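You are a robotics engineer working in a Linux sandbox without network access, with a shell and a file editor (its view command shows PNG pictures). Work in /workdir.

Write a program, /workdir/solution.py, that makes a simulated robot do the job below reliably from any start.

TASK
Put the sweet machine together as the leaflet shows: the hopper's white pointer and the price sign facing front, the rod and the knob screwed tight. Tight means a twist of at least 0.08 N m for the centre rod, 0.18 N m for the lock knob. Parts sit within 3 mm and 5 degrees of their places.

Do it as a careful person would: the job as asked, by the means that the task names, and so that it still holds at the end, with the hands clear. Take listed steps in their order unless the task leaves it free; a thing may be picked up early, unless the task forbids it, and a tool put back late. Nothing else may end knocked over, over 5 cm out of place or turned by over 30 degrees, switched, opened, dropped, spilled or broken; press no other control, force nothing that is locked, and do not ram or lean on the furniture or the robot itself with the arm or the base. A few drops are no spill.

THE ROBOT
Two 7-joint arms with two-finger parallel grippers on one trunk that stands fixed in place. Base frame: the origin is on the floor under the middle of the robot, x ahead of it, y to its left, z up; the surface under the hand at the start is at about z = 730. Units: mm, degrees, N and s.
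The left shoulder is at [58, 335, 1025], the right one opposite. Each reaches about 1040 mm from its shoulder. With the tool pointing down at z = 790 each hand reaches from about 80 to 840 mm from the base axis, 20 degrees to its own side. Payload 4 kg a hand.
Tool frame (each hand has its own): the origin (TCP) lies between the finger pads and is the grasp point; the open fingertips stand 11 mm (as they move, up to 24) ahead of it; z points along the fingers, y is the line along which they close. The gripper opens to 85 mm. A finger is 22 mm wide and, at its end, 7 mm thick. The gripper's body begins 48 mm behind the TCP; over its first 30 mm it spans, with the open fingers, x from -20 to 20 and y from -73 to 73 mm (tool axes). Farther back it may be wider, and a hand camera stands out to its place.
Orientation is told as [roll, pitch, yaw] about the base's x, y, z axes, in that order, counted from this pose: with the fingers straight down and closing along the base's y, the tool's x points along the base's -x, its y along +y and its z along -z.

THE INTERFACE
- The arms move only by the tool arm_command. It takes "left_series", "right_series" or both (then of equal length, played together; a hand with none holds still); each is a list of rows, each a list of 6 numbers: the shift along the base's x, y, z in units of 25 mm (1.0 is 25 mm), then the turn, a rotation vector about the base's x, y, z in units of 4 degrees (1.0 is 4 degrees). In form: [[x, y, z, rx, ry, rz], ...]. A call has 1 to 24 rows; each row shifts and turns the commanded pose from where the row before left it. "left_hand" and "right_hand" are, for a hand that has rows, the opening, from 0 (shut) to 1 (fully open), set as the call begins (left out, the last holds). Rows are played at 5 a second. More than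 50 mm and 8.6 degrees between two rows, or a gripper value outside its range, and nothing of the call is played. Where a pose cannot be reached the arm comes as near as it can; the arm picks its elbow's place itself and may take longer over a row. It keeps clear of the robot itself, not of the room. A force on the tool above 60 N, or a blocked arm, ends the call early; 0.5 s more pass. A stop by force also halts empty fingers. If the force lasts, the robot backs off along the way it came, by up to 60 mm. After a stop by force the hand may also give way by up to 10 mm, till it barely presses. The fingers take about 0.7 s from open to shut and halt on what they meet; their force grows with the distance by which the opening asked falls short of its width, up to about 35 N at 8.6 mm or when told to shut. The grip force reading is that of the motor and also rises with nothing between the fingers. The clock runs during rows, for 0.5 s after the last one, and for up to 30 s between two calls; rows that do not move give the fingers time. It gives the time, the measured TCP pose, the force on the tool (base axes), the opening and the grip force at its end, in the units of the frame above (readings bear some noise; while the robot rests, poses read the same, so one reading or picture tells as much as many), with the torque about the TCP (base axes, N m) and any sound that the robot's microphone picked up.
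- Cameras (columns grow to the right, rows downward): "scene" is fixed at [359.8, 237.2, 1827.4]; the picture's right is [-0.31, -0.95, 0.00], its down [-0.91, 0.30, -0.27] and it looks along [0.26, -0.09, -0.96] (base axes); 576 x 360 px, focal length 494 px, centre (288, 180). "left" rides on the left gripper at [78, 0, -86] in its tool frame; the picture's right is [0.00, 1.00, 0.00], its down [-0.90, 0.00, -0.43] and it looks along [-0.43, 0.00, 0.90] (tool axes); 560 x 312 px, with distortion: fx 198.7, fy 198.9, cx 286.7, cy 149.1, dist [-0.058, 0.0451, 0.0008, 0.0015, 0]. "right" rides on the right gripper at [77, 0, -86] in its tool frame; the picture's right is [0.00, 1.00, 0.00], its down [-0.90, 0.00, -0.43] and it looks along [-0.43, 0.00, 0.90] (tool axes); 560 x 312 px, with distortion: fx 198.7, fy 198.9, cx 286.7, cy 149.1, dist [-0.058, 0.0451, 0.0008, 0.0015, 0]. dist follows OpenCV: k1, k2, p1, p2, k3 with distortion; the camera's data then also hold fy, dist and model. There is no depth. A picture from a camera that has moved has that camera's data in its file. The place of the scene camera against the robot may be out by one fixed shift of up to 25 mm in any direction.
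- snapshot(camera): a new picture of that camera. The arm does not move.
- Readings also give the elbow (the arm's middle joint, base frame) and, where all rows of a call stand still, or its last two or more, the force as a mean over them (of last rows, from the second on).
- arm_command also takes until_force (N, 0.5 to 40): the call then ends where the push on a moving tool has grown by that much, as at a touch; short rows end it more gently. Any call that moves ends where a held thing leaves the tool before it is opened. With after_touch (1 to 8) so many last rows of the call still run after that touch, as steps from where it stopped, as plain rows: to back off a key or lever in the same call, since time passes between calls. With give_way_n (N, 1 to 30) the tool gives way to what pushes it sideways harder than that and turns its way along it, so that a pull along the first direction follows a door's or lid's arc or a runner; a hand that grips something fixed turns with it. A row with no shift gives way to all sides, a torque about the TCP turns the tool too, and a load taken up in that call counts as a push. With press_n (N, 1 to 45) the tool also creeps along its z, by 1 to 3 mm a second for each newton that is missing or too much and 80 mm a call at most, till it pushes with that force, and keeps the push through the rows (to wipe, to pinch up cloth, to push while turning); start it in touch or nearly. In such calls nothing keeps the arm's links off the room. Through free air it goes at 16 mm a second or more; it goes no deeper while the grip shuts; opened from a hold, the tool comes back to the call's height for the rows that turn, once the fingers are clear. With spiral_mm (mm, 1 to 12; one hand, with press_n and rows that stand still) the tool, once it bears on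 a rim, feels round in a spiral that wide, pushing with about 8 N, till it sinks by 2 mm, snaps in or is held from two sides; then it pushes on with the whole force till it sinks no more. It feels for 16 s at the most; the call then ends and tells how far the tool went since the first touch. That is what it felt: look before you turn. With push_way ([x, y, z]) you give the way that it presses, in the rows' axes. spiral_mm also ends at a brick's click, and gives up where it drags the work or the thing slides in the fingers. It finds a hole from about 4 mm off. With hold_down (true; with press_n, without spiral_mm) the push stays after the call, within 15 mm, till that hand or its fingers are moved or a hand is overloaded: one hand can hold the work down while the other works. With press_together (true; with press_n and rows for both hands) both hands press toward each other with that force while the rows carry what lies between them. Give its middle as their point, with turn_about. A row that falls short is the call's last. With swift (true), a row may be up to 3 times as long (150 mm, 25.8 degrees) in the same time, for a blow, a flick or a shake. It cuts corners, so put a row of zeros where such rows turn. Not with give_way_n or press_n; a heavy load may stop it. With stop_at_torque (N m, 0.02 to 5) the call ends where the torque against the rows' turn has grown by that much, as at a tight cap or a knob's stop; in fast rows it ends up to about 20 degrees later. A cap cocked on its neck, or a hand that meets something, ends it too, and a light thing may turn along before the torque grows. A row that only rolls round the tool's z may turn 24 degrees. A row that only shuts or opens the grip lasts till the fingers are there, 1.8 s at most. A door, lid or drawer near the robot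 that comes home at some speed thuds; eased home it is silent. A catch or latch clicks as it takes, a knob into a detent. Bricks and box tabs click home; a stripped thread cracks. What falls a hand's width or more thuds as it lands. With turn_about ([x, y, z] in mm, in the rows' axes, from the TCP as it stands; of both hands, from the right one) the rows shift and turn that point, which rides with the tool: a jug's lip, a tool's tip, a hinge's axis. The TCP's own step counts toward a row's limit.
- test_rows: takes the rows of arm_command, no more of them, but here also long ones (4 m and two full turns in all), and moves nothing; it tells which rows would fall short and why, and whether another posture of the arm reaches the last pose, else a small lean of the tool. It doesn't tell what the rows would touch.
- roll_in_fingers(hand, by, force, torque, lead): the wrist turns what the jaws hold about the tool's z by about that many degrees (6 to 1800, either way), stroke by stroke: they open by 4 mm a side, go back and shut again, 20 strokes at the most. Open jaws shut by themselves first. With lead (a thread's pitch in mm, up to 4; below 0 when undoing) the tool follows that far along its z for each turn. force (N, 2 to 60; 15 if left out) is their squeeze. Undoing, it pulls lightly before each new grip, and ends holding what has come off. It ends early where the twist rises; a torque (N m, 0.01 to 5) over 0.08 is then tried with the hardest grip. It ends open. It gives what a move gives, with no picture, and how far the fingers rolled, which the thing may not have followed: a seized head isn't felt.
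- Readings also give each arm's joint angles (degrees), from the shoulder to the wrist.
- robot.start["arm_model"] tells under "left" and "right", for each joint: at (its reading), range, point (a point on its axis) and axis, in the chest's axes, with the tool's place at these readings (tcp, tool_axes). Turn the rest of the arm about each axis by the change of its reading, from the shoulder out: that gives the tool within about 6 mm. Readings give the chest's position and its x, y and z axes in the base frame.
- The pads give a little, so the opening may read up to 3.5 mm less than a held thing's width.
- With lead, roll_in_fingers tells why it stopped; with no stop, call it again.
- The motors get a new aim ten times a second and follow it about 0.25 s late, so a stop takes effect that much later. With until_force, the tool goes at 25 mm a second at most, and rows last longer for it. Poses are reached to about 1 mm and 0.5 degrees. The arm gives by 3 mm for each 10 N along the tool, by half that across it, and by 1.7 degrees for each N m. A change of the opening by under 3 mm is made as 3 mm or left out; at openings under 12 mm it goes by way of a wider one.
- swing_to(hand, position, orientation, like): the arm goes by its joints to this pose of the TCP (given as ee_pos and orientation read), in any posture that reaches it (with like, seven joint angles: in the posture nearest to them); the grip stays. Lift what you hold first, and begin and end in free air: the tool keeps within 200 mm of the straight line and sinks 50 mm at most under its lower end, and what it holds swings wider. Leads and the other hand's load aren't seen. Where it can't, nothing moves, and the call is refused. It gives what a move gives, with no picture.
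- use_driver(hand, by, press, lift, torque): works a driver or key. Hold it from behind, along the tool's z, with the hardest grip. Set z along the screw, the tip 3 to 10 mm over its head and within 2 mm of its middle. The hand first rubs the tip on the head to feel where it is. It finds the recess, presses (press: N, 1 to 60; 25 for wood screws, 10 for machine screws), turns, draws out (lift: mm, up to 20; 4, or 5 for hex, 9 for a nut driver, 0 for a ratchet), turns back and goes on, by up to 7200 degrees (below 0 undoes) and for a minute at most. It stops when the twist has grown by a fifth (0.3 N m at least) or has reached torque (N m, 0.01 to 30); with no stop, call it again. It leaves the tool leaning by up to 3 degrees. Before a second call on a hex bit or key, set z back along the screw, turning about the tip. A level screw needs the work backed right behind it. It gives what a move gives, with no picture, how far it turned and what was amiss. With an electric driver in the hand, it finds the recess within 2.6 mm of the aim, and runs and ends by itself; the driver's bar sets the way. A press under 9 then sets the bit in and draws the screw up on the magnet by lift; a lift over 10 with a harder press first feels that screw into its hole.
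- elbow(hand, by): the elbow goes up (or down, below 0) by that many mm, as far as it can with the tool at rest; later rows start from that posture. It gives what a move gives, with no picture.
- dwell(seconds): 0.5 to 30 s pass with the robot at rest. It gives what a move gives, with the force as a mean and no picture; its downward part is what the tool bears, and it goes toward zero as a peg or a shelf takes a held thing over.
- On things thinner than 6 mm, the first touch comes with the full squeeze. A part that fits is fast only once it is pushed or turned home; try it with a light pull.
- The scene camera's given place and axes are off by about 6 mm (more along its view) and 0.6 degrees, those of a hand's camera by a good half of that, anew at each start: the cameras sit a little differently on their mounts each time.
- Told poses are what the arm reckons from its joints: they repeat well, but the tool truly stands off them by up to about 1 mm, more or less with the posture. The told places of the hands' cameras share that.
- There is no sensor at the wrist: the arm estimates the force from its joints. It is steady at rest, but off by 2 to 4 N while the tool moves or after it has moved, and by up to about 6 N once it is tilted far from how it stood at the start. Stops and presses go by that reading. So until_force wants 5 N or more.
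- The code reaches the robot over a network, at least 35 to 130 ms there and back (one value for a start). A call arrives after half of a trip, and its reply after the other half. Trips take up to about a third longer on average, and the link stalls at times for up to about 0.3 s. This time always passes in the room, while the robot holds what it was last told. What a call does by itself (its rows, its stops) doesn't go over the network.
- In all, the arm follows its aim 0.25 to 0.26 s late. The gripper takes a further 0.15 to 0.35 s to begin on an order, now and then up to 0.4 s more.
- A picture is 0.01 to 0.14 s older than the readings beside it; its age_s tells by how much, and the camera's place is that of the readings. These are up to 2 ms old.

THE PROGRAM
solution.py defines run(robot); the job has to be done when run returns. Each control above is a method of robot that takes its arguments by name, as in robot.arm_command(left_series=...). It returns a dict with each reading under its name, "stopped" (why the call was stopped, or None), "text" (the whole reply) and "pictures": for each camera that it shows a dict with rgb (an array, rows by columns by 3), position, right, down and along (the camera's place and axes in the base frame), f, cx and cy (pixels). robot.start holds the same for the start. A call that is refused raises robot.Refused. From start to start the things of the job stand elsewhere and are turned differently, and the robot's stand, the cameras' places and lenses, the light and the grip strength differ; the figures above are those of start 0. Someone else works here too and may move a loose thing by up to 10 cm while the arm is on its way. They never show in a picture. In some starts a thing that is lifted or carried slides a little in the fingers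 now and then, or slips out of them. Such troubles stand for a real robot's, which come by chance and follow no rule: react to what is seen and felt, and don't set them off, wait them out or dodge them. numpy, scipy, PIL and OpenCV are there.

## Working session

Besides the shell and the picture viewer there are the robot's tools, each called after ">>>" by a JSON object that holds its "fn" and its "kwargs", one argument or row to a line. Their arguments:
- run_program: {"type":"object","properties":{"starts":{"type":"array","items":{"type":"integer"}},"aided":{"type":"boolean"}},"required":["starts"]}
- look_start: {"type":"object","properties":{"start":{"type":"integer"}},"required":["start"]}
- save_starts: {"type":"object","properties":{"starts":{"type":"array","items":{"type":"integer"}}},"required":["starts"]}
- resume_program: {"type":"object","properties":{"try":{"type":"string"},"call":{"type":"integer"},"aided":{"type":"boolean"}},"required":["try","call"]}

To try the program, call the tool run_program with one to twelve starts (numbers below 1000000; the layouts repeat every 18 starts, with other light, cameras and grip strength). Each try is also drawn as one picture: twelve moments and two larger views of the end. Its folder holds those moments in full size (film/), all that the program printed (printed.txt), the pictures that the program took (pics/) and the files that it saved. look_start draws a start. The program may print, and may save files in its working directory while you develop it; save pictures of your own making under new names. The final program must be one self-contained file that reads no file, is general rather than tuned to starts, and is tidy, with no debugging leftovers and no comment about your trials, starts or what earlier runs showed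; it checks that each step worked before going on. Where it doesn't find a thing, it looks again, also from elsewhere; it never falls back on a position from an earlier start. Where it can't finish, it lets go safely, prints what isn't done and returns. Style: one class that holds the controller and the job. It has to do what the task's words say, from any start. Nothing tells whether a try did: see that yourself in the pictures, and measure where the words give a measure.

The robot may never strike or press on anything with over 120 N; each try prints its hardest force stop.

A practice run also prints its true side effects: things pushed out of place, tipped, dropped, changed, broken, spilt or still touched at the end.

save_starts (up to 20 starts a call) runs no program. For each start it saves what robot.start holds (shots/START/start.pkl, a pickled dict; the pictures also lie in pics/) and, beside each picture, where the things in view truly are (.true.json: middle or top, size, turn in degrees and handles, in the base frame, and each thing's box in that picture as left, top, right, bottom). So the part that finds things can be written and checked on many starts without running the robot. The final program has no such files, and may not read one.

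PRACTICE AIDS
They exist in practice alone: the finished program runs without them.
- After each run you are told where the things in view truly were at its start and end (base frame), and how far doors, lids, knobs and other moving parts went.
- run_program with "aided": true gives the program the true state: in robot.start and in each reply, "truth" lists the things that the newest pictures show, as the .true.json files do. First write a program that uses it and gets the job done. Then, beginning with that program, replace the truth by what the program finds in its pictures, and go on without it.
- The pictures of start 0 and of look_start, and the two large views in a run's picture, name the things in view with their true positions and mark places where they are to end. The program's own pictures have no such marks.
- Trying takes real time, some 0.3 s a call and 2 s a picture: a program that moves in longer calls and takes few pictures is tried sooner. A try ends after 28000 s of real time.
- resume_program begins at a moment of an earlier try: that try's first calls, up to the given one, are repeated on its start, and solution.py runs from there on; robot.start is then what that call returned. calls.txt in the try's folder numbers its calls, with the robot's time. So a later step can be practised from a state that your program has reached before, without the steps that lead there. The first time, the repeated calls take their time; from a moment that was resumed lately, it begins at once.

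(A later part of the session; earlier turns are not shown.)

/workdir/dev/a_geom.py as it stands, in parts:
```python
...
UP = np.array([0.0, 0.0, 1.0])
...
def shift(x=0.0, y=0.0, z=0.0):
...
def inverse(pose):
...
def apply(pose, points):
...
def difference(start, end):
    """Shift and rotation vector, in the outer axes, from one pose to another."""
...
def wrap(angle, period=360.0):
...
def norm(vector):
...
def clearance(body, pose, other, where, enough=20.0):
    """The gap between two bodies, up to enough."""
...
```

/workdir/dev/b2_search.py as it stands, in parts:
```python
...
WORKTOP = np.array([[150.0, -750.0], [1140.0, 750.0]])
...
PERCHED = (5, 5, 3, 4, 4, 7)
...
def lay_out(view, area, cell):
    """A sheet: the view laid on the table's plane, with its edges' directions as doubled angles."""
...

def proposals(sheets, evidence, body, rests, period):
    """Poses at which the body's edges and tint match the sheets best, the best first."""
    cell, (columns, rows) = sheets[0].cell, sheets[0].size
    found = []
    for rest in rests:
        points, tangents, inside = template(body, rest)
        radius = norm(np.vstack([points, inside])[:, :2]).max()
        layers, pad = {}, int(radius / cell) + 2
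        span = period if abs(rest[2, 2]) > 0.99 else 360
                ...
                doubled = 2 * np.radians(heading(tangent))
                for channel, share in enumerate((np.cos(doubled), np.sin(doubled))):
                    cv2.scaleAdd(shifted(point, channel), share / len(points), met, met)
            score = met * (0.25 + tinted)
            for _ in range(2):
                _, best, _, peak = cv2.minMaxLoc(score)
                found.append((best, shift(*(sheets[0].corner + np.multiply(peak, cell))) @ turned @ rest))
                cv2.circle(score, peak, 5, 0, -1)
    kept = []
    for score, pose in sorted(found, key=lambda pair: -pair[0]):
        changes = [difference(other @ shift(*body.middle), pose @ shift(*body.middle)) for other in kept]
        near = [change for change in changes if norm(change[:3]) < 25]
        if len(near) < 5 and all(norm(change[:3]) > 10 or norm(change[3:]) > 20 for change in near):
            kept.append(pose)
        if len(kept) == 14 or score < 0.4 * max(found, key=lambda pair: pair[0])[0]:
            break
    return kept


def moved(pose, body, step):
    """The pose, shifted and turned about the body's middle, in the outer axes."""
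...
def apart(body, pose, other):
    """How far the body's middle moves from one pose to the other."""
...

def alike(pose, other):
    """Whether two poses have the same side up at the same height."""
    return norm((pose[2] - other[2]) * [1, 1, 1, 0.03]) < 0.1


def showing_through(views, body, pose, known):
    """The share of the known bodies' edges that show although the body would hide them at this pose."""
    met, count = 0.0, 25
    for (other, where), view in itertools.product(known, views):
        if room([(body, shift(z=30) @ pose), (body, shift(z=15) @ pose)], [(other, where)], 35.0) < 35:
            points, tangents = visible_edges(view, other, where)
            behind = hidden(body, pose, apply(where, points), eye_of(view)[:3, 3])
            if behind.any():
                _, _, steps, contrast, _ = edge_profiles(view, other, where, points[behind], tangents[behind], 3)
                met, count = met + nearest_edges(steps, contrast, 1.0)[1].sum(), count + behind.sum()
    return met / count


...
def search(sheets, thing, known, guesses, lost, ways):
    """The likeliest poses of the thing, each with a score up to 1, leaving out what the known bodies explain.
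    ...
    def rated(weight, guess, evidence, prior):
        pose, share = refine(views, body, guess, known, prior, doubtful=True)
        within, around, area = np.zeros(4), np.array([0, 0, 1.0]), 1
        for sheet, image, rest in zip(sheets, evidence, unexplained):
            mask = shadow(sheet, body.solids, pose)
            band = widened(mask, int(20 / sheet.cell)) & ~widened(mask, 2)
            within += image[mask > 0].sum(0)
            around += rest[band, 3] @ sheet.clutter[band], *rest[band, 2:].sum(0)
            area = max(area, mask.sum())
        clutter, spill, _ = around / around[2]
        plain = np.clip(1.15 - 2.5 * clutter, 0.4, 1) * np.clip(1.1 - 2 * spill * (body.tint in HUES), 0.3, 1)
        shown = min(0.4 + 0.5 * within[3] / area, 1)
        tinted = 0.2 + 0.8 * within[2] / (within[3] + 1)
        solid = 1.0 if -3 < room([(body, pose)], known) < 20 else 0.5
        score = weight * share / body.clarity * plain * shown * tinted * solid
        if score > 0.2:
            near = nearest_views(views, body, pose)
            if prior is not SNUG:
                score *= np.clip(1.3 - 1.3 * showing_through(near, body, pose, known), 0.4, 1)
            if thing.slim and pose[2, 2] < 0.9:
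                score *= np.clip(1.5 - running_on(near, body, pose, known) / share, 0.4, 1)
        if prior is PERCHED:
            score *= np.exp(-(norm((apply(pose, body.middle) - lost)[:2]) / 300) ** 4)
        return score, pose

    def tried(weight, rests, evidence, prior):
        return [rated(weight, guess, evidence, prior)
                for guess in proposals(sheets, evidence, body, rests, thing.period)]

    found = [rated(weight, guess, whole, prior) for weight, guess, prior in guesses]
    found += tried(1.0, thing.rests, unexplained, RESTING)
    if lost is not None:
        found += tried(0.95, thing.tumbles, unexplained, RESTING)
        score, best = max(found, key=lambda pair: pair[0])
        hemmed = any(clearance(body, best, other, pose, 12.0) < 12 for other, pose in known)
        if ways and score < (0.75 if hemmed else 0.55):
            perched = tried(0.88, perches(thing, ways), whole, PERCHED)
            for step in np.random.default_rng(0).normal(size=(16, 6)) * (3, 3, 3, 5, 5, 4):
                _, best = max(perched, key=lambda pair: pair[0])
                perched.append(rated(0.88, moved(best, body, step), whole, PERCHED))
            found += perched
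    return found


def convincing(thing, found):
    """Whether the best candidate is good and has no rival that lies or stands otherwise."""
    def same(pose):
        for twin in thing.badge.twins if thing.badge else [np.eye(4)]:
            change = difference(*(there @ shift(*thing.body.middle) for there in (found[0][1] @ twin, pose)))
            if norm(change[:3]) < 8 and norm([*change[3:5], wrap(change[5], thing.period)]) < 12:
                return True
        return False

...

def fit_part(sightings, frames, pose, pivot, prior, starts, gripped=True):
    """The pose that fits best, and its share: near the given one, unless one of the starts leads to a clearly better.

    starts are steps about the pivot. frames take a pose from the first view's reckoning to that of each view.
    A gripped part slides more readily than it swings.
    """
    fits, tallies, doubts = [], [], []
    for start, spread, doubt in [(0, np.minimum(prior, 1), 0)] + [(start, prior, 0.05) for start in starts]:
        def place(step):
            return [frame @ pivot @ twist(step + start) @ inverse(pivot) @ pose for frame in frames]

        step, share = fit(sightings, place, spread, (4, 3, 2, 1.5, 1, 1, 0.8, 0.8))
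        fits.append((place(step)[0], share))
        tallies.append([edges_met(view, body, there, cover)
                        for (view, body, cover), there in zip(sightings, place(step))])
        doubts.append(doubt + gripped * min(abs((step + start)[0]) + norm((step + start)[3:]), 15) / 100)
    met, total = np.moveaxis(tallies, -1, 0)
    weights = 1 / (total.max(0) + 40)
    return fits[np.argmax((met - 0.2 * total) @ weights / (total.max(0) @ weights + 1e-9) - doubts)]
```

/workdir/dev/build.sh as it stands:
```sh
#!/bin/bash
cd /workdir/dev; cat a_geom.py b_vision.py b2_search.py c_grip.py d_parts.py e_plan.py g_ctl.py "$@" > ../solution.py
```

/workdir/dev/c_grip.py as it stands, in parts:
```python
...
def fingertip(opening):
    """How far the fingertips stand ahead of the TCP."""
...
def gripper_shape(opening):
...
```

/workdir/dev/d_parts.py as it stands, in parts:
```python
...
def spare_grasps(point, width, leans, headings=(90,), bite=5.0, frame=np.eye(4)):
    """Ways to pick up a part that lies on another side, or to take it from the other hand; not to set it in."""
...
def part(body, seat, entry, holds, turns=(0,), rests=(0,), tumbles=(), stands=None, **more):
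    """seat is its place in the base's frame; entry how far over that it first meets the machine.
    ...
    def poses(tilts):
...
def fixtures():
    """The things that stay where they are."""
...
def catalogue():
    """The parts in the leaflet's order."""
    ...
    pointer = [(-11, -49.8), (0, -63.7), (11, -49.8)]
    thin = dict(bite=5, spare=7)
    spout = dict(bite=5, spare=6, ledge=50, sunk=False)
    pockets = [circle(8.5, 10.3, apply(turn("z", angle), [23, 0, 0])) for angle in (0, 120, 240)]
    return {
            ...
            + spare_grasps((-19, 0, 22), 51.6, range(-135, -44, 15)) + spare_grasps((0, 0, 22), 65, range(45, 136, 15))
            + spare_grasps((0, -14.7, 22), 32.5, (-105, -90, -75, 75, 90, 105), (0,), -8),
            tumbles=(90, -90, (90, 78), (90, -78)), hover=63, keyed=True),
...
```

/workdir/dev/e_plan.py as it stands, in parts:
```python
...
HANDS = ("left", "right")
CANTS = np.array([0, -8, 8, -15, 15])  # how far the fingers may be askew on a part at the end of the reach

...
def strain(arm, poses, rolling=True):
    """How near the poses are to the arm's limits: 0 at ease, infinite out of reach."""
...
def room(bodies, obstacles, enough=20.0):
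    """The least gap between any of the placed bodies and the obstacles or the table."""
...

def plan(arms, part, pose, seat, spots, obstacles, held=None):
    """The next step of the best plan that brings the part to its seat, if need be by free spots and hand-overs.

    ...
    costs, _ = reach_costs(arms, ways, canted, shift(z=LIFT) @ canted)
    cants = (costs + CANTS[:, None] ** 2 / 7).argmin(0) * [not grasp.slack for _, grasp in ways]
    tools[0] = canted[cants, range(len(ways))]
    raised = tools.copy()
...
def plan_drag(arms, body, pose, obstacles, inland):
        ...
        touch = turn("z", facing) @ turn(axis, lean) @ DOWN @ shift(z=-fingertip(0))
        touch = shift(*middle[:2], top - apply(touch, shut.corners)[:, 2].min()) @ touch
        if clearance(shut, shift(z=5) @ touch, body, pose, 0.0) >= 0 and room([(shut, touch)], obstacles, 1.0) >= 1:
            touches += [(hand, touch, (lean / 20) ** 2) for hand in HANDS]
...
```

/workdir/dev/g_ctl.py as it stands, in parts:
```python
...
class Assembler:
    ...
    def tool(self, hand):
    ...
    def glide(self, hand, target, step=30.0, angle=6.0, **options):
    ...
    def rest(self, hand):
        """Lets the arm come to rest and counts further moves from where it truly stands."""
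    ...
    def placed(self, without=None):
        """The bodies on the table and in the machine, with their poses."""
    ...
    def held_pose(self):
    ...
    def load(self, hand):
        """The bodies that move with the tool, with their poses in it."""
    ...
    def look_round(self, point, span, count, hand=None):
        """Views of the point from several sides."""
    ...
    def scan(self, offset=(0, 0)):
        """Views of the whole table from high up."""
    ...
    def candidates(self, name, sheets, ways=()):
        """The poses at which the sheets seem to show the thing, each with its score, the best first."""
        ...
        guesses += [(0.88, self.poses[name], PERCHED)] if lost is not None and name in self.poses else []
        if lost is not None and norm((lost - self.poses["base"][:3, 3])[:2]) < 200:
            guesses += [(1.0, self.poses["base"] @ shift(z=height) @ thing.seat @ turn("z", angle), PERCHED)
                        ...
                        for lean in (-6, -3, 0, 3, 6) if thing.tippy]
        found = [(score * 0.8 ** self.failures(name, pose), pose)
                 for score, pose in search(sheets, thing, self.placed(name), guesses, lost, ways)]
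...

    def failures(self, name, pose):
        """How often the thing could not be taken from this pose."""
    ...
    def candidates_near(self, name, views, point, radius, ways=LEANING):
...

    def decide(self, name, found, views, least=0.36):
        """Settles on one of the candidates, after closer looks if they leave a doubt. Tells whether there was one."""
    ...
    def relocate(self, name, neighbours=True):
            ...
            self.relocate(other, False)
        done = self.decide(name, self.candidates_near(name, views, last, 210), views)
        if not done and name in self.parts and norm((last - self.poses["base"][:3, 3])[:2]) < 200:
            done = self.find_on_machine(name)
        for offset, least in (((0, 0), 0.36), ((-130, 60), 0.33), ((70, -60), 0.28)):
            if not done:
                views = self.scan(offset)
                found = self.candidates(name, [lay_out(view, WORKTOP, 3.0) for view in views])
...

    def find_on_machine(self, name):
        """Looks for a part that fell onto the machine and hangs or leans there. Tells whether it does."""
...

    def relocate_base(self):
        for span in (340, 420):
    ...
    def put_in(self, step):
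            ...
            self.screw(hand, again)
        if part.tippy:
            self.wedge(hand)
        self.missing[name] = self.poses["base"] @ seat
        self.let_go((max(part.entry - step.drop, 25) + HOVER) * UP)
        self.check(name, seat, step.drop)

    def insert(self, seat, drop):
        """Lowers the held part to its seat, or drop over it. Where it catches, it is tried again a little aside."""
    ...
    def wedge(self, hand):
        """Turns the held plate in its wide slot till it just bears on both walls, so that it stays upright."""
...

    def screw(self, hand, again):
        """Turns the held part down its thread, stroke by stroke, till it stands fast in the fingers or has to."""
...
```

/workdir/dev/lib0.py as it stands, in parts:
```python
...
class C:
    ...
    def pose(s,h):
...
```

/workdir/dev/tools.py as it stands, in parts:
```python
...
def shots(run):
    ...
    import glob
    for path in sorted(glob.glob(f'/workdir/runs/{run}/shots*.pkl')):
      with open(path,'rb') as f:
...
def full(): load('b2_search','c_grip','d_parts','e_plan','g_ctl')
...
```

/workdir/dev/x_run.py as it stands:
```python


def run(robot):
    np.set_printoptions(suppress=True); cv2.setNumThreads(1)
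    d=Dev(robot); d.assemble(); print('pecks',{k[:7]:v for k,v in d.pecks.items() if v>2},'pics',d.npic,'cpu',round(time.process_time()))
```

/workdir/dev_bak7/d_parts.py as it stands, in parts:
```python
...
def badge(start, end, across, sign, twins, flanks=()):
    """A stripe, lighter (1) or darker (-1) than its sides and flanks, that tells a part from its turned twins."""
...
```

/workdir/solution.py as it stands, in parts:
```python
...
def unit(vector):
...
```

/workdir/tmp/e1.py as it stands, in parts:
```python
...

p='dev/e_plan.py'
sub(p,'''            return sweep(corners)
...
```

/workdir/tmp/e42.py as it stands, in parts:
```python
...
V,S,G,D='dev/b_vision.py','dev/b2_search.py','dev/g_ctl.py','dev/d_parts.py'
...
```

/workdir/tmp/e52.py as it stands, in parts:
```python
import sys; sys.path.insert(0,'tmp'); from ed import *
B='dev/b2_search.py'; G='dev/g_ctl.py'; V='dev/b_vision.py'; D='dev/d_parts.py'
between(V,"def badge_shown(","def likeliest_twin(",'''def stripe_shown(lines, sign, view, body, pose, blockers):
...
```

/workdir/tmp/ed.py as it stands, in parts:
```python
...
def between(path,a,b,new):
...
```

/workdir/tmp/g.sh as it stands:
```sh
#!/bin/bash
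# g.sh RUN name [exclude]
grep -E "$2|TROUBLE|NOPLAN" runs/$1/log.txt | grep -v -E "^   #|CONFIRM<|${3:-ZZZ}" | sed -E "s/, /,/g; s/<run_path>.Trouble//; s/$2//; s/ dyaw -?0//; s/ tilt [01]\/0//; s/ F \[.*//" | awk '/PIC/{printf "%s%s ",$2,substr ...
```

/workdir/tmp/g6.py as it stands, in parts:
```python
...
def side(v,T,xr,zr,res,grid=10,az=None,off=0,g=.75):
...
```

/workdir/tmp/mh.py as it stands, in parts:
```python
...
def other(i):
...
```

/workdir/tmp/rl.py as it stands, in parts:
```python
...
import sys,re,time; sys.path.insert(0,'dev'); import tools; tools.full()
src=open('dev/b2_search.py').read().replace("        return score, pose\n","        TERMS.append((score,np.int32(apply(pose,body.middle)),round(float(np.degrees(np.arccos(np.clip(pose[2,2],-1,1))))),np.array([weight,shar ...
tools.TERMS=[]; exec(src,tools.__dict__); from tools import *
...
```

```bash
cd /workdir && export OMP_NUM_THREADS=1; tmp/g.sh 034_start22003 globe CONFIRM | sed -n '/INJECT/,$p' | head -14; tmp/g.sh 034_start22010 globe CONFIRM | sed -n '/INJECT/,$p' | head -12 ; tmp/g.sh 034_start21002 "dosing wheel" CONFIRM | sed -n '/INJECT/,$p' | head -20
```

```text
52r 53r INJECT  5 32
TROUBLE : DROP
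54r 55r 56r   CAND  [(0.27,[625,-8,786],120),(0.24,[600,-123,902],1),(0.23,[601,-123,894],1),(0.22,[637,-12,786],120)]
57r 58r 59r   CAND  [(0.26,[640,-58,777],0),(0.18,[597,-12,786],119),(0.17,[660,66,786],119),(0.17,[601,-122,900],1)]
60r 61r 62r   CAND  [(0.2,[601,-124,904],4),(0.2,[575,-32,786],120),(0.19,[403,-80,786],120),(0.19,[599,-120,794],172)]
63r 64r 65r   CAND  [(0.24,[603,-124,892],3),(0.24,[602,-124,901],2),(0.21,[268,-6,786],120),(0.2,[300,-451,786],120)]
DECIDE  False 
66r 67r 68r 69r   CAND  [(0.3,[603,-134,918],45),(0.29,[602,-133,921],50),(0.29,[605,-134,913],40),(0.28,[607,-134,913],39)]
70r 71r 72r   CAND  [(0.31,[604,-134,921],46),(0.23,[600,-123,902],3),(0.22,[600,-123,895],4),(0.2,[593,-120,792],171)]
73r 74r 75r   CAND  [(0.21,[600,-122,902],1),(0.2,[462,-309,786],120),(0.18,[483,-312,786],120),(0.18,[478,-299,786],120)]
76r 77r 78r   CAND  [(0.2,[650,-9,786],120),(0.2,[600,-121,902],1),(0.19,[706,-121,790],93),(0.19,[600,-122,895],1)]
DECIDE  False 
79l 80l 81l 82l 83l 84r 85r 86r 87r 88r   CAND  [(0.23,[601,-123,902],1),(0.22,[602,-123,895],1),(0.19,[452,466,786],120),(0.19,[293,52,777],0)]
89r 90r 91r   CAND  [(0.2,[601,-124,904],3),(0.2,[628,-128,800],149),(0.2,[627,-128,797],151),(0.19,[619,-133,797],155)]
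53r 54r INJECT  7 18
TROUBLE : DROP
55r 56r 57r   CAND  [(0.24,[608,-155,900],2),(0.23,[610,-154,893],3),(0.2,[523,-196,786],120),(0.2,[604,-151,798],169)]
58r 59r 60r   CAND  [(0.22,[608,-156,899],3),(0.19,[448,-254,786],120),(0.19,[608,-156,899],3),(0.18,[608,-161,799],172)]
61r 62r 63r   CAND  [(0.48,[635,-150,796],120),(0.47,[634,-157,797],120),(0.47,[636,-152,794],120),(0.46,[632,-156,799],120)]
64r 65r 66r   CAND  [(0.2,[608,-153,893],1),(0.19,[608,-153,900],0),(0.19,[518,-33,786],120),(0.19,[674,-278,786],120)]
DECIDE  True err [23.3,9.2,-104.9] tilt 120/8
PLAN  right  w 4.5 call 531
67r TROUBLE : it is not where it was
68r 69r 70r   CAND  [(0.57,[607,-153,894],0),(0.36,[606,-153,899],1),(0.19,[515,-69,786],120),(0.17,[645,-98,777],0)]
DECIDE  True err [0.3,-0.1,0.8]
PLAN  right  w 75 call 548
47r 48l 49l INJECT  9 23
TROUBLE : DROP
50r 51r 52r   CAND  [(0.16,[608,-153,851],2),(0.15,[606,-154,843],4),(0.15,[608,-154,852],2),(0.15,[608,-153,852],5)]
53r 54r 55r   CAND  [(0.14,[609,-153,845],3),(0.14,[608,-154,849],2),(0.14,[608,-154,843],2),(0.14,[609,-154,845],2)]
56r 57r 58r   CAND  [(0.15,[753,-179,757],126),(0.14,[753,-179,756],125),(0.14,[754,-180,754],127),(0.14,[752,-178,759],124)]
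59r 60r 61r   CAND  [(0.08,[484,-399,747],176),(0.08,[487,-398,749],176),(0.07,[488,-398,749],177),(0.07,[512,-288,740],180)]
DECIDE  False 
62r 63r 64r 65r   CAND  [(0.52,[588,-161,860],180),(0.52,[588,-161,859],180),(0.52,[588,-161,860],180),(0.52,[588,-161,859],179)]
66r 67r 68r   CAND  [(0.53,[587,-161,859],178),(0.15,[755,-182,751],161),(0.14,[756,-181,748],161),(0.14,[609,-153,843],5)]
DECIDE  True err [-0.2,0.3,-11.2] dyaw 41 tilt 178/0
PLAN  right  w 72.6 call 342
69r 70r PLAN  left HANDOVER w 22 call 357
71r 72l 73l TROUBLE : the fingers miss it
PLAN  left HANDOVER w 22 call 383
74r 75l 76l TROUBLE : the fingers miss it
77r   LOWER  left -1.1 tried [18.4,6.8,35.2,-75.0,161.1,-13.1]
78r 79r 80r   CAND  [(0.18,[586,-159,856],172),(0.16,[608,-154,850],2),(0.16,[606,-152,840],4),(0.16,[606,-153,842],5)]
81r 82r 83r   CAND  [(0.56,[587,-160,860],176),(0.21,[586,-159,856],171),(0.15,[609,-153,848],2),(0.14,[607,-153,840],6)]
DECIDE  True err [-0.4,0.5,-10.9] dyaw 47 tilt 176/0
PLAN  right  w 72.6 call 446
```

```bash
cd /workdir && export OMP_NUM_THREADS=1; cat > tmp/e53.py <<'E'
import sys; sys.path.insert(0,'tmp'); from ed import *
B='dev/b2_search.py'; G='dev/g_ctl.py'; V='dev/b_vision.py'; D='dev/d_parts.py'; P='dev/e_plan.py'
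between(B,"        changes = [difference(other @ shift(*body.middle), pose","        if len(kept) == 14",'''        near = [other for other in kept if apart(body, pose, other) < 25]
        if len(near) < 5 + len(rests) // 4 and not any(same(body, period, pose, other, 10, 20) for other in near):
            kept.append(pose)
''')
sub(B,'''def alike(pose, other):''','''def same(body, period, pose, other, reach, angle):
    """Whether two poses of a body that repeats itself round its z after the period lie within a reach and an angle."""
    change = difference(np.eye(4), inverse(pose) @ other)
    tilt = np.degrees(np.arccos(np.clip(pose[:3, 2] @ other[:3, 2], -1, 1)))
    return apart(body, pose, other) < reach and np.hypot(tilt, wrap(change[5], period)) < angle


def alike(pose, other):''')
between(B,"    def same(pose):","def fit_part(",'''    twins = thing.badge.twins if thing.badge else [np.eye(4)]
    rivals = [pose for score, pose in found if score > 0.85 * found[0][0]
              and not any(same(thing.body, thing.period, found[0][1] @ twin, pose, 8, 12) for twin in twins)]
    return bool(found) and found[0][0] > 0.47 and not rivals


''')
sub(B,'''def showing_through(''','''def plausible(body, pose, known):
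    """Whether the body lies on something at this pose, and cuts into the known ones no more than a misfit explains."""
    gap = room([(body, pose)], known)
    nudged = (room([(body, shift(*way) @ pose)], known, 0.0) for way in itertools.product((0, -2, 2), (0, -2, 2), (2,)))
    return -3 < gap < 20 and (gap > -1.6 or any(gap > -1.6 for gap in nudged))


def showing_through(''')
sub(B,"solid = 1.0 if -3 < room([(body, pose)], known) < 20 else 0.5","solid = 1.0 if plausible(body, pose, known) else 0.5")
between(G,"        done = self.decide(name, self.candidates_near(name, views, last, 210), views)","        for offset, least in",'''        found = self.candidates_near(name, views, last, 210)
        if self.lost_at_machine(name) and not any(score > 0.5 for score, _ in found):
            found = sorted(found + self.candidates_on_machine(name), key=lambda pair: -pair[0])
        done = self.decide(name, found, views)
''')
between(G,"    def find_on_machine(","    def relocate_base(","")
sub(G,'''    def decide(self, name, found''','''    def lost_at_machine(self, name):
        return (name in self.missing.keys() & self.parts
                and norm((apply(self.missing[name], self.parts[name].body.middle) - self.poses["base"][:3, 3])[:2]) < 200)

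    def candidates_on_machine(self, name):
        """Looks at the machine's top, where a part that fell may hang or lean."""
        level = max(self.parts[name].seat[2, 3], 95)
        top = apply(self.poses["base"], level * UP)
        ways = list(itertools.product((0, 12, 26, 40, 54), level + np.arange(-36, 28, 9)))
        return self.candidates_near(name, self.look_round(top, 260, 4), top, 100 + level, ways)

    def decide(self, name, found''')
sub(G,'''        return (name in self.missing.keys() & self.parts
                and norm((apply(self.missing[name], self.parts[name].body.middle) - self.poses["base"][:3, 3])[:2]) < 200)''','''        return name in self.missing.keys() & self.parts and norm((self.missing[name] - self.poses["base"])[:2, 3]) < 200''')
sub(G,'''        if lost is not None and norm((lost - self.poses["base"][:3, 3])[:2]) < 200:''','''        if self.lost_at_machine(name):''')
sub(D,'''            + spare_grasps((0, -14.7, 22), 32.5, (-105, -90, -75, 75, 90, 105), (0,), -8),''','''            + spare_grasps((0, -14.7, 22), 32.5, sideways, (0,), -8) + spare_grasps((0, 0, 54), 3, sideways, (0,), -16),''')
sub(D,'''    pockets = [''','''    sideways = (-105, -90, -75, 75, 90, 105)
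    pockets = [''')
sub(P,'''        touch = shift(*middle[:2], top - apply(touch, shut.corners)[:, 2].min()) @ touch
''','''        corners = apply(touch, shut.corners)
        touch = shift(*[*middle[:2], top] - corners[corners[:, 2] < corners[:, 2].min() + 0.1].mean(0)) @ touch
''')
sub(P,'''    cants = (costs + CANTS[:, None] ** 2 / 7).argmin(0) * [not grasp.slack for _, grasp in ways]
''','''    costs[abs(CANTS[:, None]) > [most_cant(part.body, grasp) for _, grasp in ways]] = np.inf
    cants = (costs + CANTS[:, None] ** 2 / 7).argmin(0)
''')
sub(P,'''def plan(arms, part''','''def most_cant(body, grasp):
    """How far the hand may be askew on the body before the higher finger passes over it."""
    x, y, z = apply(inverse(grasp.pose), body.points).T
    overlap = fingertip(grasp.width) - z[(abs(x) < 11) & (abs(y) > grasp.width / 2 - 3)].min(initial=50)
    return max(overlap - 1.5, 0) / (1 / 3 + np.radians(grasp.width / 2))


def plan(arms, part''')
E
python tmp/e53.py; python tmp/rl.py 034_start20001 "catch dish" "[(31,32,33)]"; python tmp/rl.py 034_start21002 "dosing wheel" "[(62,63,64,65)]" 1;  python tmp/rl.py 034_start22010 "globe" "[(61,62,63)]"; python tmp/rl.py 034_start22003 "globe" "[(66,67,68,69)]" 1; python tmp/dg.py "034*"; python - <<'E'
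import sys; sys.path.insert(0,'dev'); import tools; tools.full(); from tools import *
import collections
for n,p in catalogue().items():
    d=collections.defaultdict(list)
    for g in p.grasps: d[round(g.width)].append(most_cant(p.body,g))
    print(n,{w:(int(min(v)),int(max(v))) for w,v in d.items()})
E
```

```text
(31, 32, 33) 11 true [609. -35. 746.] 26
   0.62 [608 -34 737] 180 [ 0.95  0.65  1.    1.    1.    1.   -0.92]
   0.59 [607 -34 740] 170 [ 0.88  0.67  1.    1.    1.    1.   -0.91]
   0.55 [608 -34 744] 158 [ 0.88  0.63  1.    1.    1.    1.   -1.33]
   0.55 [608 -35 748] 170 [ 0.88  0.64  1.    1.    1.    1.   -1.91]
(62, 63, 64, 65) 30 true [ 588. -162.  871.] 0
   0.52 [ 588 -161  859] 180 [ 0.88  0.69  1.    1.    0.85  1.   -1.57]
   0.28 [ 588 -161  871] 0 [ 0.88  0.74  1.    1.    0.85  0.5  -1.74]
   0.18 [ 586 -159  857] 161 [ 0.88  0.49  1.    1.    0.85  0.5  -4.84]
   0.18 [ 587 -163  857] 167 [ 0.88  0.49  1.    1.    0.85  0.5  -4.87]
(61, 62, 63) 23 true [ 603. -173.  903.] 13
   0.28 [ 610 -153  893] 2 [ 1.    0.25  1.    1.    0.99  1.   -2.17]
   0.23 [ 636 -151  793] 120 [ 0.88  0.51  0.95  1.    0.94  0.5  -3.82]
   0.22 [ 608 -153  902] 1 [ 1.    0.2   1.    1.    0.98  1.   -0.64]
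   0.2 [ 639 -156  795] 124 [ 0.88  0.43  1.    1.    0.94  0.5  -3.33]
(66, 67, 68, 69) 97 true [ 604. -134.  924.] 50
   0.3 [ 603 -134  918] 45 [0.88 0.39 1.   1.   0.99 1.   0.55]
   0.29 [ 605 -134  913] 40 [ 0.88  0.38  1.    1.    0.99  1.   -1.06]
   0.28 [ 606 -132  920] 46 [ 0.88  0.37  1.    1.    0.99  1.   -0.32]
   0.27 [ 609 -134  912] 36 [ 0.88  0.36  1.    1.    0.99  1.   -1.91]
runs/034_start20008/noplan1.pkl coin box [778  82 758] plan False None 0.0
runs/034_start21009/noplan1.pkl stirrer [712  94 737] plan False ('left', array([-115.91,   31.06,    0.  ]), array([ 0.22,  0.13, -0.97]), np.float64(771.2386234572515), 'then', True) 3.0
catch dish {48: (8, 9)}
coin box {65: (5, 18), 52: (19, 34), 32: (36, 43), 3: (40, 51)}
chute plate {65: (5, 17), 27: (20, 26)}
price sign {3: (44, 51), 50: (2, 19), 62: (2, 2)}
coin plate {65: (1, 17), 42: (2, 2)}
hopper {5: (50, 58), 69: (3, 4)}
dosing wheel {22: (12, 15), 73: (8, 8)}
stirrer {22: (13, 15), 66: (5, 5)}
large ring {8: (14, 14)}
centre rod {14: (52, 57), 15: (3, 27)}
globe {75: (10, 11), 4: (20, 81)}
small ring {7: (13, 14)}
domed lid {31: (10, 12), 64: (3, 3)}
lock knob {30: (16, 25)}
```

View /workdir/tmp/o.png

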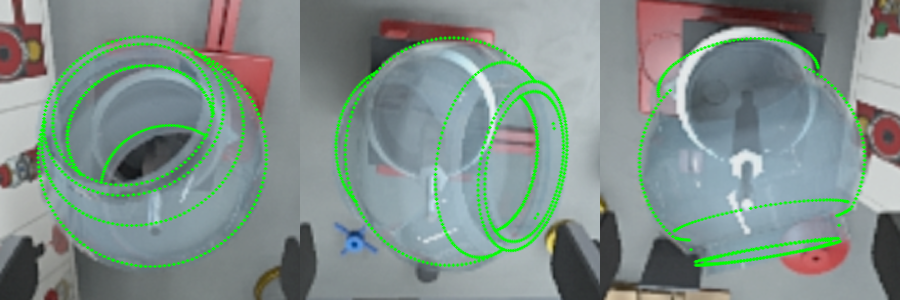

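```bash
cd /workdir && export OMP_NUM_THREADS=1; cat > tmp/e54.py <<'E'
import sys; sys.path.insert(0,'tmp'); from ed import *
B='dev/b2_search.py'; G='dev/g_ctl.py'; V='dev/b_vision.py'; D='dev/d_parts.py'; P='dev/e_plan.py'
sub(P,"max(overlap - 1.5, 0) /","max(overlap, 0) /")
between(B,"    gap = room([(body, pose)], known)\n","def showing_through(",'''    nudges = [(0, 0, 0), *itertools.product((0, -2, 2), (0, -2, 2), (2,))]
    gaps = (room([(body, shift(*nudge) @ pose)], known, 0.0) for nudge in nudges)
    return -3 < room([(body, pose)], known) < 20 and any(gap > -2 for gap in gaps)


''')
between(G,"        found = self.candidates_near(name, views, last, 210)","        if not done:\n            raise",'''        near = self.candidates_near(name, views, last, 210)
        if self.lost_at_machine(name) and not any(score > 0.5 for score, _ in near):
            near = ranked(near + self.candidates_on_machine(name))
        done = self.decide(name, near, views)
        for offset, least in (((0, 0), 0.36), ((-130, 60), 0.33), ((70, -60), 0.28)):
            if not done:
                views = self.scan(offset)
                found = self.candidates(name, [lay_out(view, WORKTOP, 3.0) for view in views])
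                done = self.decide(name, ranked(found + near[:1]), views, least)
''')
between(G,"        found = [(score * 0.8 ** self.failures","    def failures(",'''        return ranked((score * 0.8 ** self.failures(name, pose), pose)
                      for score, pose in search(sheets, thing, self.placed(name), guesses, lost, ways))

''')
sub(B,"def proposals(",'''def ranked(found):
    """Pairs of a score and a pose, the best first."""
    return sorted(found, key=lambda pair: -pair[0])


def proposals(''')
sub(B,'''    kept = []
    for score, pose in sorted(found, key=lambda pair: -pair[0]):''','''    kept, found = [], ranked(found)
    for score, pose in found:''')
sub(B,"score < 0.4 * max(found, key=lambda pair: pair[0])[0]:","score < 0.4 * found[0][0]:")
sub(B,"score, best = max(found, key=lambda pair: pair[0])","score, best = ranked(found)[0]")
sub(B,'''                _, best = max(perched, key=lambda pair: pair[0])
                perched.append(rated(0.88, moved(best, body, step), whole, PERCHED))''','''                perched.append(rated(0.88, moved(ranked(perched)[0][1], body, step), whole, PERCHED))''')
sub(D,"spare_grasps((0, 0, 54), 3, sideways, (0,), -16)","spare_grasps((0, 0, 54), 3, sideways, (0,), -21)")
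E
python tmp/e54.py; python tmp/dg.py "034*20008"; cat tmp/p.py | cut -c1-200; head -3 tmp/reg.py tmp/sv.py | cut -c1-200
```

```text
runs/034_start20008/noplan1.pkl coin box [778  82 758] plan False None 0.0
import sys,json,time; sys.path.insert(0,'dev'); import tools; tools.full(); from tools import *
P,B=bodies_all(); TH=fixtures()|P
def setup(s):
    T=start_truth(f'x_start{s}'); st=pickle.load(open(f'shots/{s}/start.pkl','rb'))
    a=Assembler.__new__(Assembler); a.parts,a.things=P,TH; a.seated={}; a.held=None; a.missing={}
    a.arms={h:make_arm(st['arm_model'][h],st['chest position']) for h in HANDS}
    a.poses={n:tpose(T,n,B) for n in B}
    a.table=cv2.convexHull(np.float32(np.vstack([apply(pose, body.corners)[:, :2] for body, pose in a.placed("leaflet")])))
    return a
def chain(a,n,verbose=False):
    p=P[n]; out=[]; held=None; pose=a.poses[n]; t0=time.time()
    f=lambda h,x:(round(np.degrees(np.arccos(min(1,-x[2,2])))),*[int(v) for v in np.array(posture(a.arms[h],x))[[0,2,3]]])
    for k in range(12):
        r=plan(a.arms,p,pose,a.poses['base']@p.seat,a.free_spots(n,pose[:2,3]),a.placed(n),held)
        if r is None: out.append('NOPLAN'); break
        if r.grasp:
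            if held: pose=r.meeting; out.append(f'HO>{r.hand[0]}'+(str(np.int32(pose[:3,3]))+str(f(r.hand,pose@r.grasp.pose))+str(f(held.hand,pose@held.grasp.pose)) if verbose else ''))
            else: out.append(f'take{r.hand[0]}'+(str(f(r.hand,pose@r.approach)) if verbose else ''))
            held=Record(hand=r.hand,grasp=r.grasp)
        elif r.final: out.append('IN'+(str(f(held.hand,r.target@held.grasp.pose)) if verbose else '')); break
        else: pose=r.target; held=None; out.append('down'+(str(np.int32(pose[:2,3])) if verbose else ''))
    return out,time.time()-t0
if __name__=='__main__':
  for s in (eval(sys.argv[1]) if len(sys.argv)>1 else range(18)):
    a=setup(s); line=f'start {s}'
    for n,p in P.items():
        out,dt=chain(a,n)
        if len(out)>2 or out[-1]!='IN' or dt>3: line+=f' | {n} {" ".join(out)} {dt:.0f}s'
        del a.poses[n]; a.seated[n]=p.seat
    print(line,flush=True)
==> tmp/reg.py <==
"""regression of measure_held (h) and check (c) on saved shots: reg.py MODE RUNGLOB..."""
import sys,glob,os; sys.path.insert(0,'dev'); import tools; tools.full(); from tools import *
P,B=bodies_all(); mode=sys.argv[1]; res=[]

==> tmp/sv.py <==
"""survey replay for some things: sv.py "names" RUNGLOB..."""
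import sys,glob,os; sys.path.insert(0,'dev'); import tools; tools.full(); from tools import *
P,B=bodies_all()
```

```bash
cd /workdir && export OMP_NUM_THREADS=1; (python tmp/p.py > tmp/a.txt &) ; cat > tmp/cb2.py <<'E'
import sys,glob,time; sys.path.insert(0,'dev'); import tools; tools.full(); from tools import *
P=catalogue(); d=pickle.load(open('runs/034_start20008/noplan1.pkl','rb'))
a=Assembler.__new__(Assembler); a.parts=P; a.things=fixtures()|P; a.poses,a.seated,a.table,a.arms=d['poses'],d['seated'],d['table'],d['arms']; n=d['name']
for g in P[n].grasps:
    t=d['pose']@g.pose
    if t[2,2]<-0.6:
        print(round(g.width),t[:3,2],np.int32(t[:3,3]),[round(float(strain(a.arms[h],t)),1) for h in HANDS],{k:round(float(min(clearance(gripper_shape(round(g.opening)),t,a.things[k].body,a.poses[k]),clearance(gripper_shape(85),t@shift(z=-80),a.things[k].body,a.poses[k]))),1) for k in('base','leaflet')})
E
python tmp/cb2.py; sleep 100; cat tmp/a.txt
```

```text
32 [-0.2   0.26 -0.94] [784  92 788] [inf, inf] {'base': -5.8, 'leaflet': -8.9}
32 [-0.2   0.26 -0.94] [784  92 788] [inf, inf] {'base': -5.8, 'leaflet': -8.9}
32 [-0.21  0.   -0.98] [785 101 789] [inf, inf] {'base': -3.9, 'leaflet': -10.5}
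32 [-0.21  0.   -0.98] [785 101 789] [inf, inf] {'base': -3.9, 'leaflet': -10.5}
32 [-0.21 -0.26 -0.94] [785 109 788] [inf, inf] {'base': 6.5, 'leaflet': -14.3}
32 [-0.21 -0.26 -0.94] [785 109 788] [inf, inf] {'base': 6.5, 'leaflet': -14.3}
3 [-0.2   0.26 -0.94] [772  57 804] [inf, inf] {'base': 7.1, 'leaflet': 12.4}
3 [-0.2   0.26 -0.94] [772  57 804] [inf, inf] {'base': 7.1, 'leaflet': 12.4}
3 [-0.21  0.   -0.98] [773  69 806] [inf, inf] {'base': 5.2, 'leaflet': 9.5}
3 [-0.21  0.   -0.98] [773  69 806] [inf, inf] {'base': 5.2, 'leaflet': 9.5}
3 [-0.21 -0.26 -0.94] [773  81 804] [inf, inf] {'base': 1.9, 'leaflet': 6.0}
3 [-0.21 -0.26 -0.94] [773  81 804] [inf, inf] {'base': 1.9, 'leaflet': 6.0}
start 0 | coin plate taker down takel IN 2s
start 1 | coin plate taker down taker IN 1s
start 2 | coin plate takel down taker IN 1s
start 3 | coin plate taker HO>l IN 1s | hopper takel down takel IN 2s | globe takel down taker IN 1s
start 4 | coin plate takel down taker IN 2s
start 5 | coin plate taker HO>l IN 1s
start 6 | coin plate taker HO>l IN 1s
```

```bash
cd /workdir && export OMP_NUM_THREADS=1; sed -i 's/CANTS = np.array(\[0, -8, 8, -15, 15\])  # how far the fingers may be askew on a part at the end of the reach/CANTS = np.array([0, -8, 8, -15, 15, -24, 24])  # how far the fingers may be askew on a part at the end of the reach/' dev/e_plan.py; python tmp/dg.py "034*20008"; sleep 120; tail -n +8 tmp/a.txt
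```

```text
runs/034_start20008/noplan1.pkl coin box [778  82 758] plan True None 0.0
start 7 | coin plate taker down taker IN 2s
start 8 | chute plate taker down taker IN 2s | coin plate taker down taker IN 4s
start 9 | coin plate taker HO>l IN 1s
start 10 | chute plate taker down takel IN 1s | coin plate taker down takel IN 2s
start 11 | coin plate taker down taker IN 3s
start 12 | coin plate taker down taker IN 1s
start 13 | coin plate takel down taker IN 2s
start 14 | coin plate taker down taker IN 1s
```

```bash
cd /workdir && export OMP_NUM_THREADS=1; cat tmp/end.py | cut -c1-250; ls runs/033_start51; cat > tmp/off.py <<'E'
import sys,glob; sys.path.insert(0,'dev'); import tools; tools.full(); from tools import *
N=['hopper','large ring','globe','small ring','domed lid']
for d in sorted(glob.glob('runs/*')):
    fs=sorted(glob.glob(d+'/shots*.pkl'))
    if not fs: continue
    try: S=shots(d[5:])
    except Exception: continue
    s=S[-1]
    if 'lock knob' not in s['seated'] or 'small ring' not in s['seated']: continue
    T={}
    for x in S:
        for t in x['truth'] or []: T[t['name']]=t
    ax=np.mean([T[n]['centre'][:2] for n in('centre rod','lock knob')],0)
    R=s['poses']['base'][:2,:2]
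    print(d[5:].replace('_start',' '),'|',' '.join(f"{np.int32(np.round(np.array(T[n]['centre'][:2])-ax))}{np.round(R@s['seated'][n][:2,3],1)}".replace(' ',',').replace(',,',',').replace('[,','[').replace(',,',',') for n in N[1:4]))
E
python tmp/off.py
```

```text
"""end check from the logs' last truth: usage end.py RUN..."""
import sys,glob,re
for r in sys.argv[1:]:
  for d in sorted(glob.glob(f'/workdir/runs/{r}*')):
    L=open(d+'/log.txt').read().split('\n'); last={}
    for l in L:
        m=re.match(r'CHECK (.*?) (True|False) TRUE off (.*)',l)
        if m: last[m[1]]=m[2][0]+m[3].replace(' ','')
    print(d[14:],len(last),' '.join(f'{k[:7]}:{v}' for k,v in last.items() if v[0]=='F' or max(abs(x) for x in eval(v[1:v.index("]")+1]))>2.2 or not v.endswith(('tilt0','tilt1','tilt2'))))
calls.txt
film
film.png
log.txt
pics
printed.txt
shots00.pkl
shots01.pkl
shots02.pkl
solution.py
023 20 | [0,0][0.7,0.6] [-1,-1][0.2,0.1] [0,0][0.8,0.3]
023 21 | [-2,1][-1.8,0.3] [-1,0][-0.5,-0.3] [-1,1][-1.2,0.2]
023 24 | [1,0][1.,0.1] [2,-1][0.8,-0.2] [2,-1][2.,-0.9]
023 25 | [-1,1][-1.6,0.8] [-1,1][-0.4,-0.6] [-1,1][-1.2,-0.1]
024 22 | [-1,1][-0.7,1.5] [0,-1][0.6,0.1] [0,-1][0.3,-0.5]
024 23 | [0,1][-0.2,0.8] [0,0][0.8,0.1] [0,0][-0.6,-1.1]
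024 27 | [-1,0][-0.7,-1.,] [-1,1][0.9,-0.,] [-1,1][-0.7,-0.9]
024 38 | [1,0][-0.3,-0.2] [0,1][-0.2,-0.5] [1,1][-0.9,1.4]
025 26 | [-1,1][-0.7,1.4] [-2,-1][-0.6,0.1] [-1,-1][-1.2,-0.2]
025 28 | [-1,1][-1.2,0.4] [1,-1][-0.1,0.,] [0,0][-0.9,0.5]
025 29 | [1,-1][0.1,-0.4] [1,-1][0.1,-0.6] [1,-1][0.6,-1.5]
025 30 | [0,-1][0.9,-0.8] [-1,1][0.5,-0.3] [0,1][0.3,0.7]
025 31 | [0,1][-0.5,2.,] [1,0][0.3,0.,] [1,0][0.8,0.8]
025 32 | [-1,1][-1.,1.4] [-1,1][-0.7,0.,] [0,0][-0.4,-0.5]
027 33 | [0,0][-1.1,0.5] [0,-1][0.4,-0.2] [0,0][-0.2,0.8]
027 35 | [-1,-1][-1.,0.] [-1,-1][-0.5,-0.1] [0,-1][-0.9,-0.,]
027 36 | [-1,1][-1.2,1.,] [0,-1][-0.1,-0.3] [0,-1][-0.3,-0.8]
027 37 | [2,-1][1.3,-0.3] [-1,-1][-0.3,-0.2] [0,-1][-0.3,-0.5]
029 40 | [-1,2][-0.7,1.9] [-1,0][0.4,-0.1] [-1,-1][-0.2,-0.6]
029 41 | [0,1][-0.7,0.3] [0,1][0.5,-0.,] [0,1][-0.3,0.8]
029 42 | [0,-1][-0.4,-0.5] [1,0][0.2,0.4] [0,1][-0.,1.1]
029 43 | [0,0][-0.6,0.4] [1,0][0.1,0.5] [2,0][1.2,0.4]
029 44 | [-1,0][-0.2,0.6] [-1,0][-0.2,0.2] [-1,-1][-0.8,-0.5]
029 52 | [-1,-1][-0.7,-0.6] [0,0][-0.5,-0.2] [-1,1][-0.9,0.5]
030 46 | [-1,1][-0.7,0.8] [0,0][-0.2,0.,] [0,0][0.1,1.1]
030 47 | [0,1][0.2,1.2] [-1,-1][-0.3,-0.3] [-1,-1][-0.7,-0.9]
030 48 | [-2,0][-1.6,-0.,] [-1,1][0.,0.3] [0,1][0.3,0.5]
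030 49 | [-1,1][-0.9,1.3] [0,1][0.2,0.2] [0,0][0.6,-0.2]
030 50 | [0,1][0.1,1.1] [0,-1][-0.8,-0.1] [-1,-1][-1.6,0.1]
033 51 | [-1,-1][-0.5,-0.9] [-1,0][-0.3,-0.6] [-2,0][-1.1,-0.6]
033 53 | [0,0][-0.3,-0.1] [-1,0][-0.5,0.3] [-1,0][-1.4,-0.1]
033 54 | [-1,0][-1.1,-0.3] [0,1][-0.3,-0.2] [-1,1][-0.6,0.4]
033 56 | [-1,-1][-1.,-1.] [-1,0][-0.2,-0.3] [-2,0][-1.8,-0.6]
033 57 | [0,1][-1.,1.5] [0,-1][0.9,0.3] [-1,-1][-0.5,0.2]
```

```bash
cd /workdir && W=170 tmp/g.sh 034_start22010 "globe|small ring" "CONFIRM|CAND|DECIDE|PIC|PLAN" | sed -E 's/step [^]]*\] //' | grep -v TROUBLE | tail -17
```

```text
  LOWER  left 1.3 tried [1.9,-0.0,1.3,0.2,-0.1,0.2]
  MEASURE  0.47 err [-0.1,0.7,0.0] tilt 3/1 | seen off [-0.4,-1.1,1.2,-0.9,3.1,0.3] TRUE off [-0.3,-1.4,0.9] yaw -157 tilt 1
  MEASURE  0.48 err [-0.5,0.5,-0.3] tilt 4/1 | seen off [-1.7,-1.3,4.1,-1.2,3.5,0.6] TRUE off [-1.3,-1.4,4.9] yaw -157 tilt 1
  LOWER  left 1.8 tried [-1.1,-0.2,1.8,-0.0,-0.3,0.1]
  MEASURE  0.48 err [-0.6,0.7,0.4] tilt 2/2 | seen off [-2.0,-1.3,2.9,-1.0,1.5,-0.6] TRUE off [-2.3,-1.4,1.9] yaw -157 tilt 2
  MEASURE  0.53 err [1.2,0.3,0.5] | seen off [1.2,-1.0,0.4,0.1,0.2,-0.3] TRUE off [1.7,-1.4,-0.1] yaw -157 tilt 0
CHECK  True TRUE off [1.7,-1.4,-0.1] yaw -157 tilt 0
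INJECT  21 23
  MEASURE  0.57 err [0.2,-0.1,0.6] tilt 1/2 | seen off [-1.0,1.4,62.3,-0.1,0.7,-45.9] TRUE off [-0.3,1.6,62.0] yaw -173 tilt 2
  LOWER  left 12.9 tried [0.5,-0.7,12.9,-0.1,0.0,-45.0]
  LOWER  left 12.7 tried [0.9,-1.8,12.7,-0.1,0.0,-45.0]
  MEASURE  0.58 err [-0.2,0.5,1.1] tilt 1/1 | seen off [-0.0,-1.0,16.8,-0.2,0.8,-44.9] TRUE off [1.7,-0.4,16.0] yaw -173 tilt 1
  LOWER  left 12.4 tried [1.0,0.2,12.4,-0.0,0.0,-45.3]
  LOWER  left 6.5 tried [1.6,-1.0,6.4,0.0,-0.1,-45.1]
  MEASURE  0.59 err [0.0,-0.2,1.4] tilt 2/4 | seen off [1.9,-0.5,8.4,0.6,1.8,-44.8] TRUE off [3.7,-0.4,7.0] yaw -173 tilt 4
  MEASURE  0.60 err [-0.1,-0.4,0.3] | seen off [2.4,-0.4,0.1,-0.1,0.3,-45.1] TRUE off [3.7,-0.4,0.0] yaw -174 tilt 0
CHECK  True TRUE off [3.7,-0.4,0.0] yaw -174 tilt 0
```

```bash
cd /workdir && export OMP_NUM_THREADS=1; cat > tmp/e55.py <<'E'
import sys; sys.path.insert(0,'tmp'); from ed import *
G='dev/g_ctl.py'
sub(G,'''        if part.tippy:
            self.wedge(hand)
''','''        if part.tippy:
            self.wedge(hand)
        if name == "small ring":
            self.centre_globe(hand)
''')
sub(G,'''    def screw(self, hand, again):''','''    def centre_globe(self, hand):
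        """Nudges the held ring, and by it the globe, toward the axis if their play adds up to one side."""
        way = (self.poses["base"] - self.held_pose())[:2, 3]
        if norm(way) > 1.4:
            self.glide(hand, shift(*1.3 * unit(way), 0.5) @ self.tool(hand), step=0.5)
            self.rest(hand)

    def screw(self, hand, again):''')
E
python tmp/e55.py; tail -3 tmp/a.txt; dev/build.sh x_dev.py x_run.py; python -c "import ast;ast.parse(open('solution.py').read())"; awk 'length>120{print FILENAME": "FNR}' dev/[a-g]_*.py dev/b2_search.py; timeout 500 python tmp/sv.py "catch dish,price sign,coin plate,hopper" 033_start51 2>&1 | tail -5 | cut -c1-200
```

```text
start 15 | coin plate takel down taker IN 2s
start 16 | chute plate taker down taker IN 1s | coin plate taker down taker IN 1s
start 17 | coin plate taker down taker IN 1s
033 51 catch  0.65/0.00 price  0.70/0.20 coin p 0.66/0.29 hopper 0.59/0.53
```

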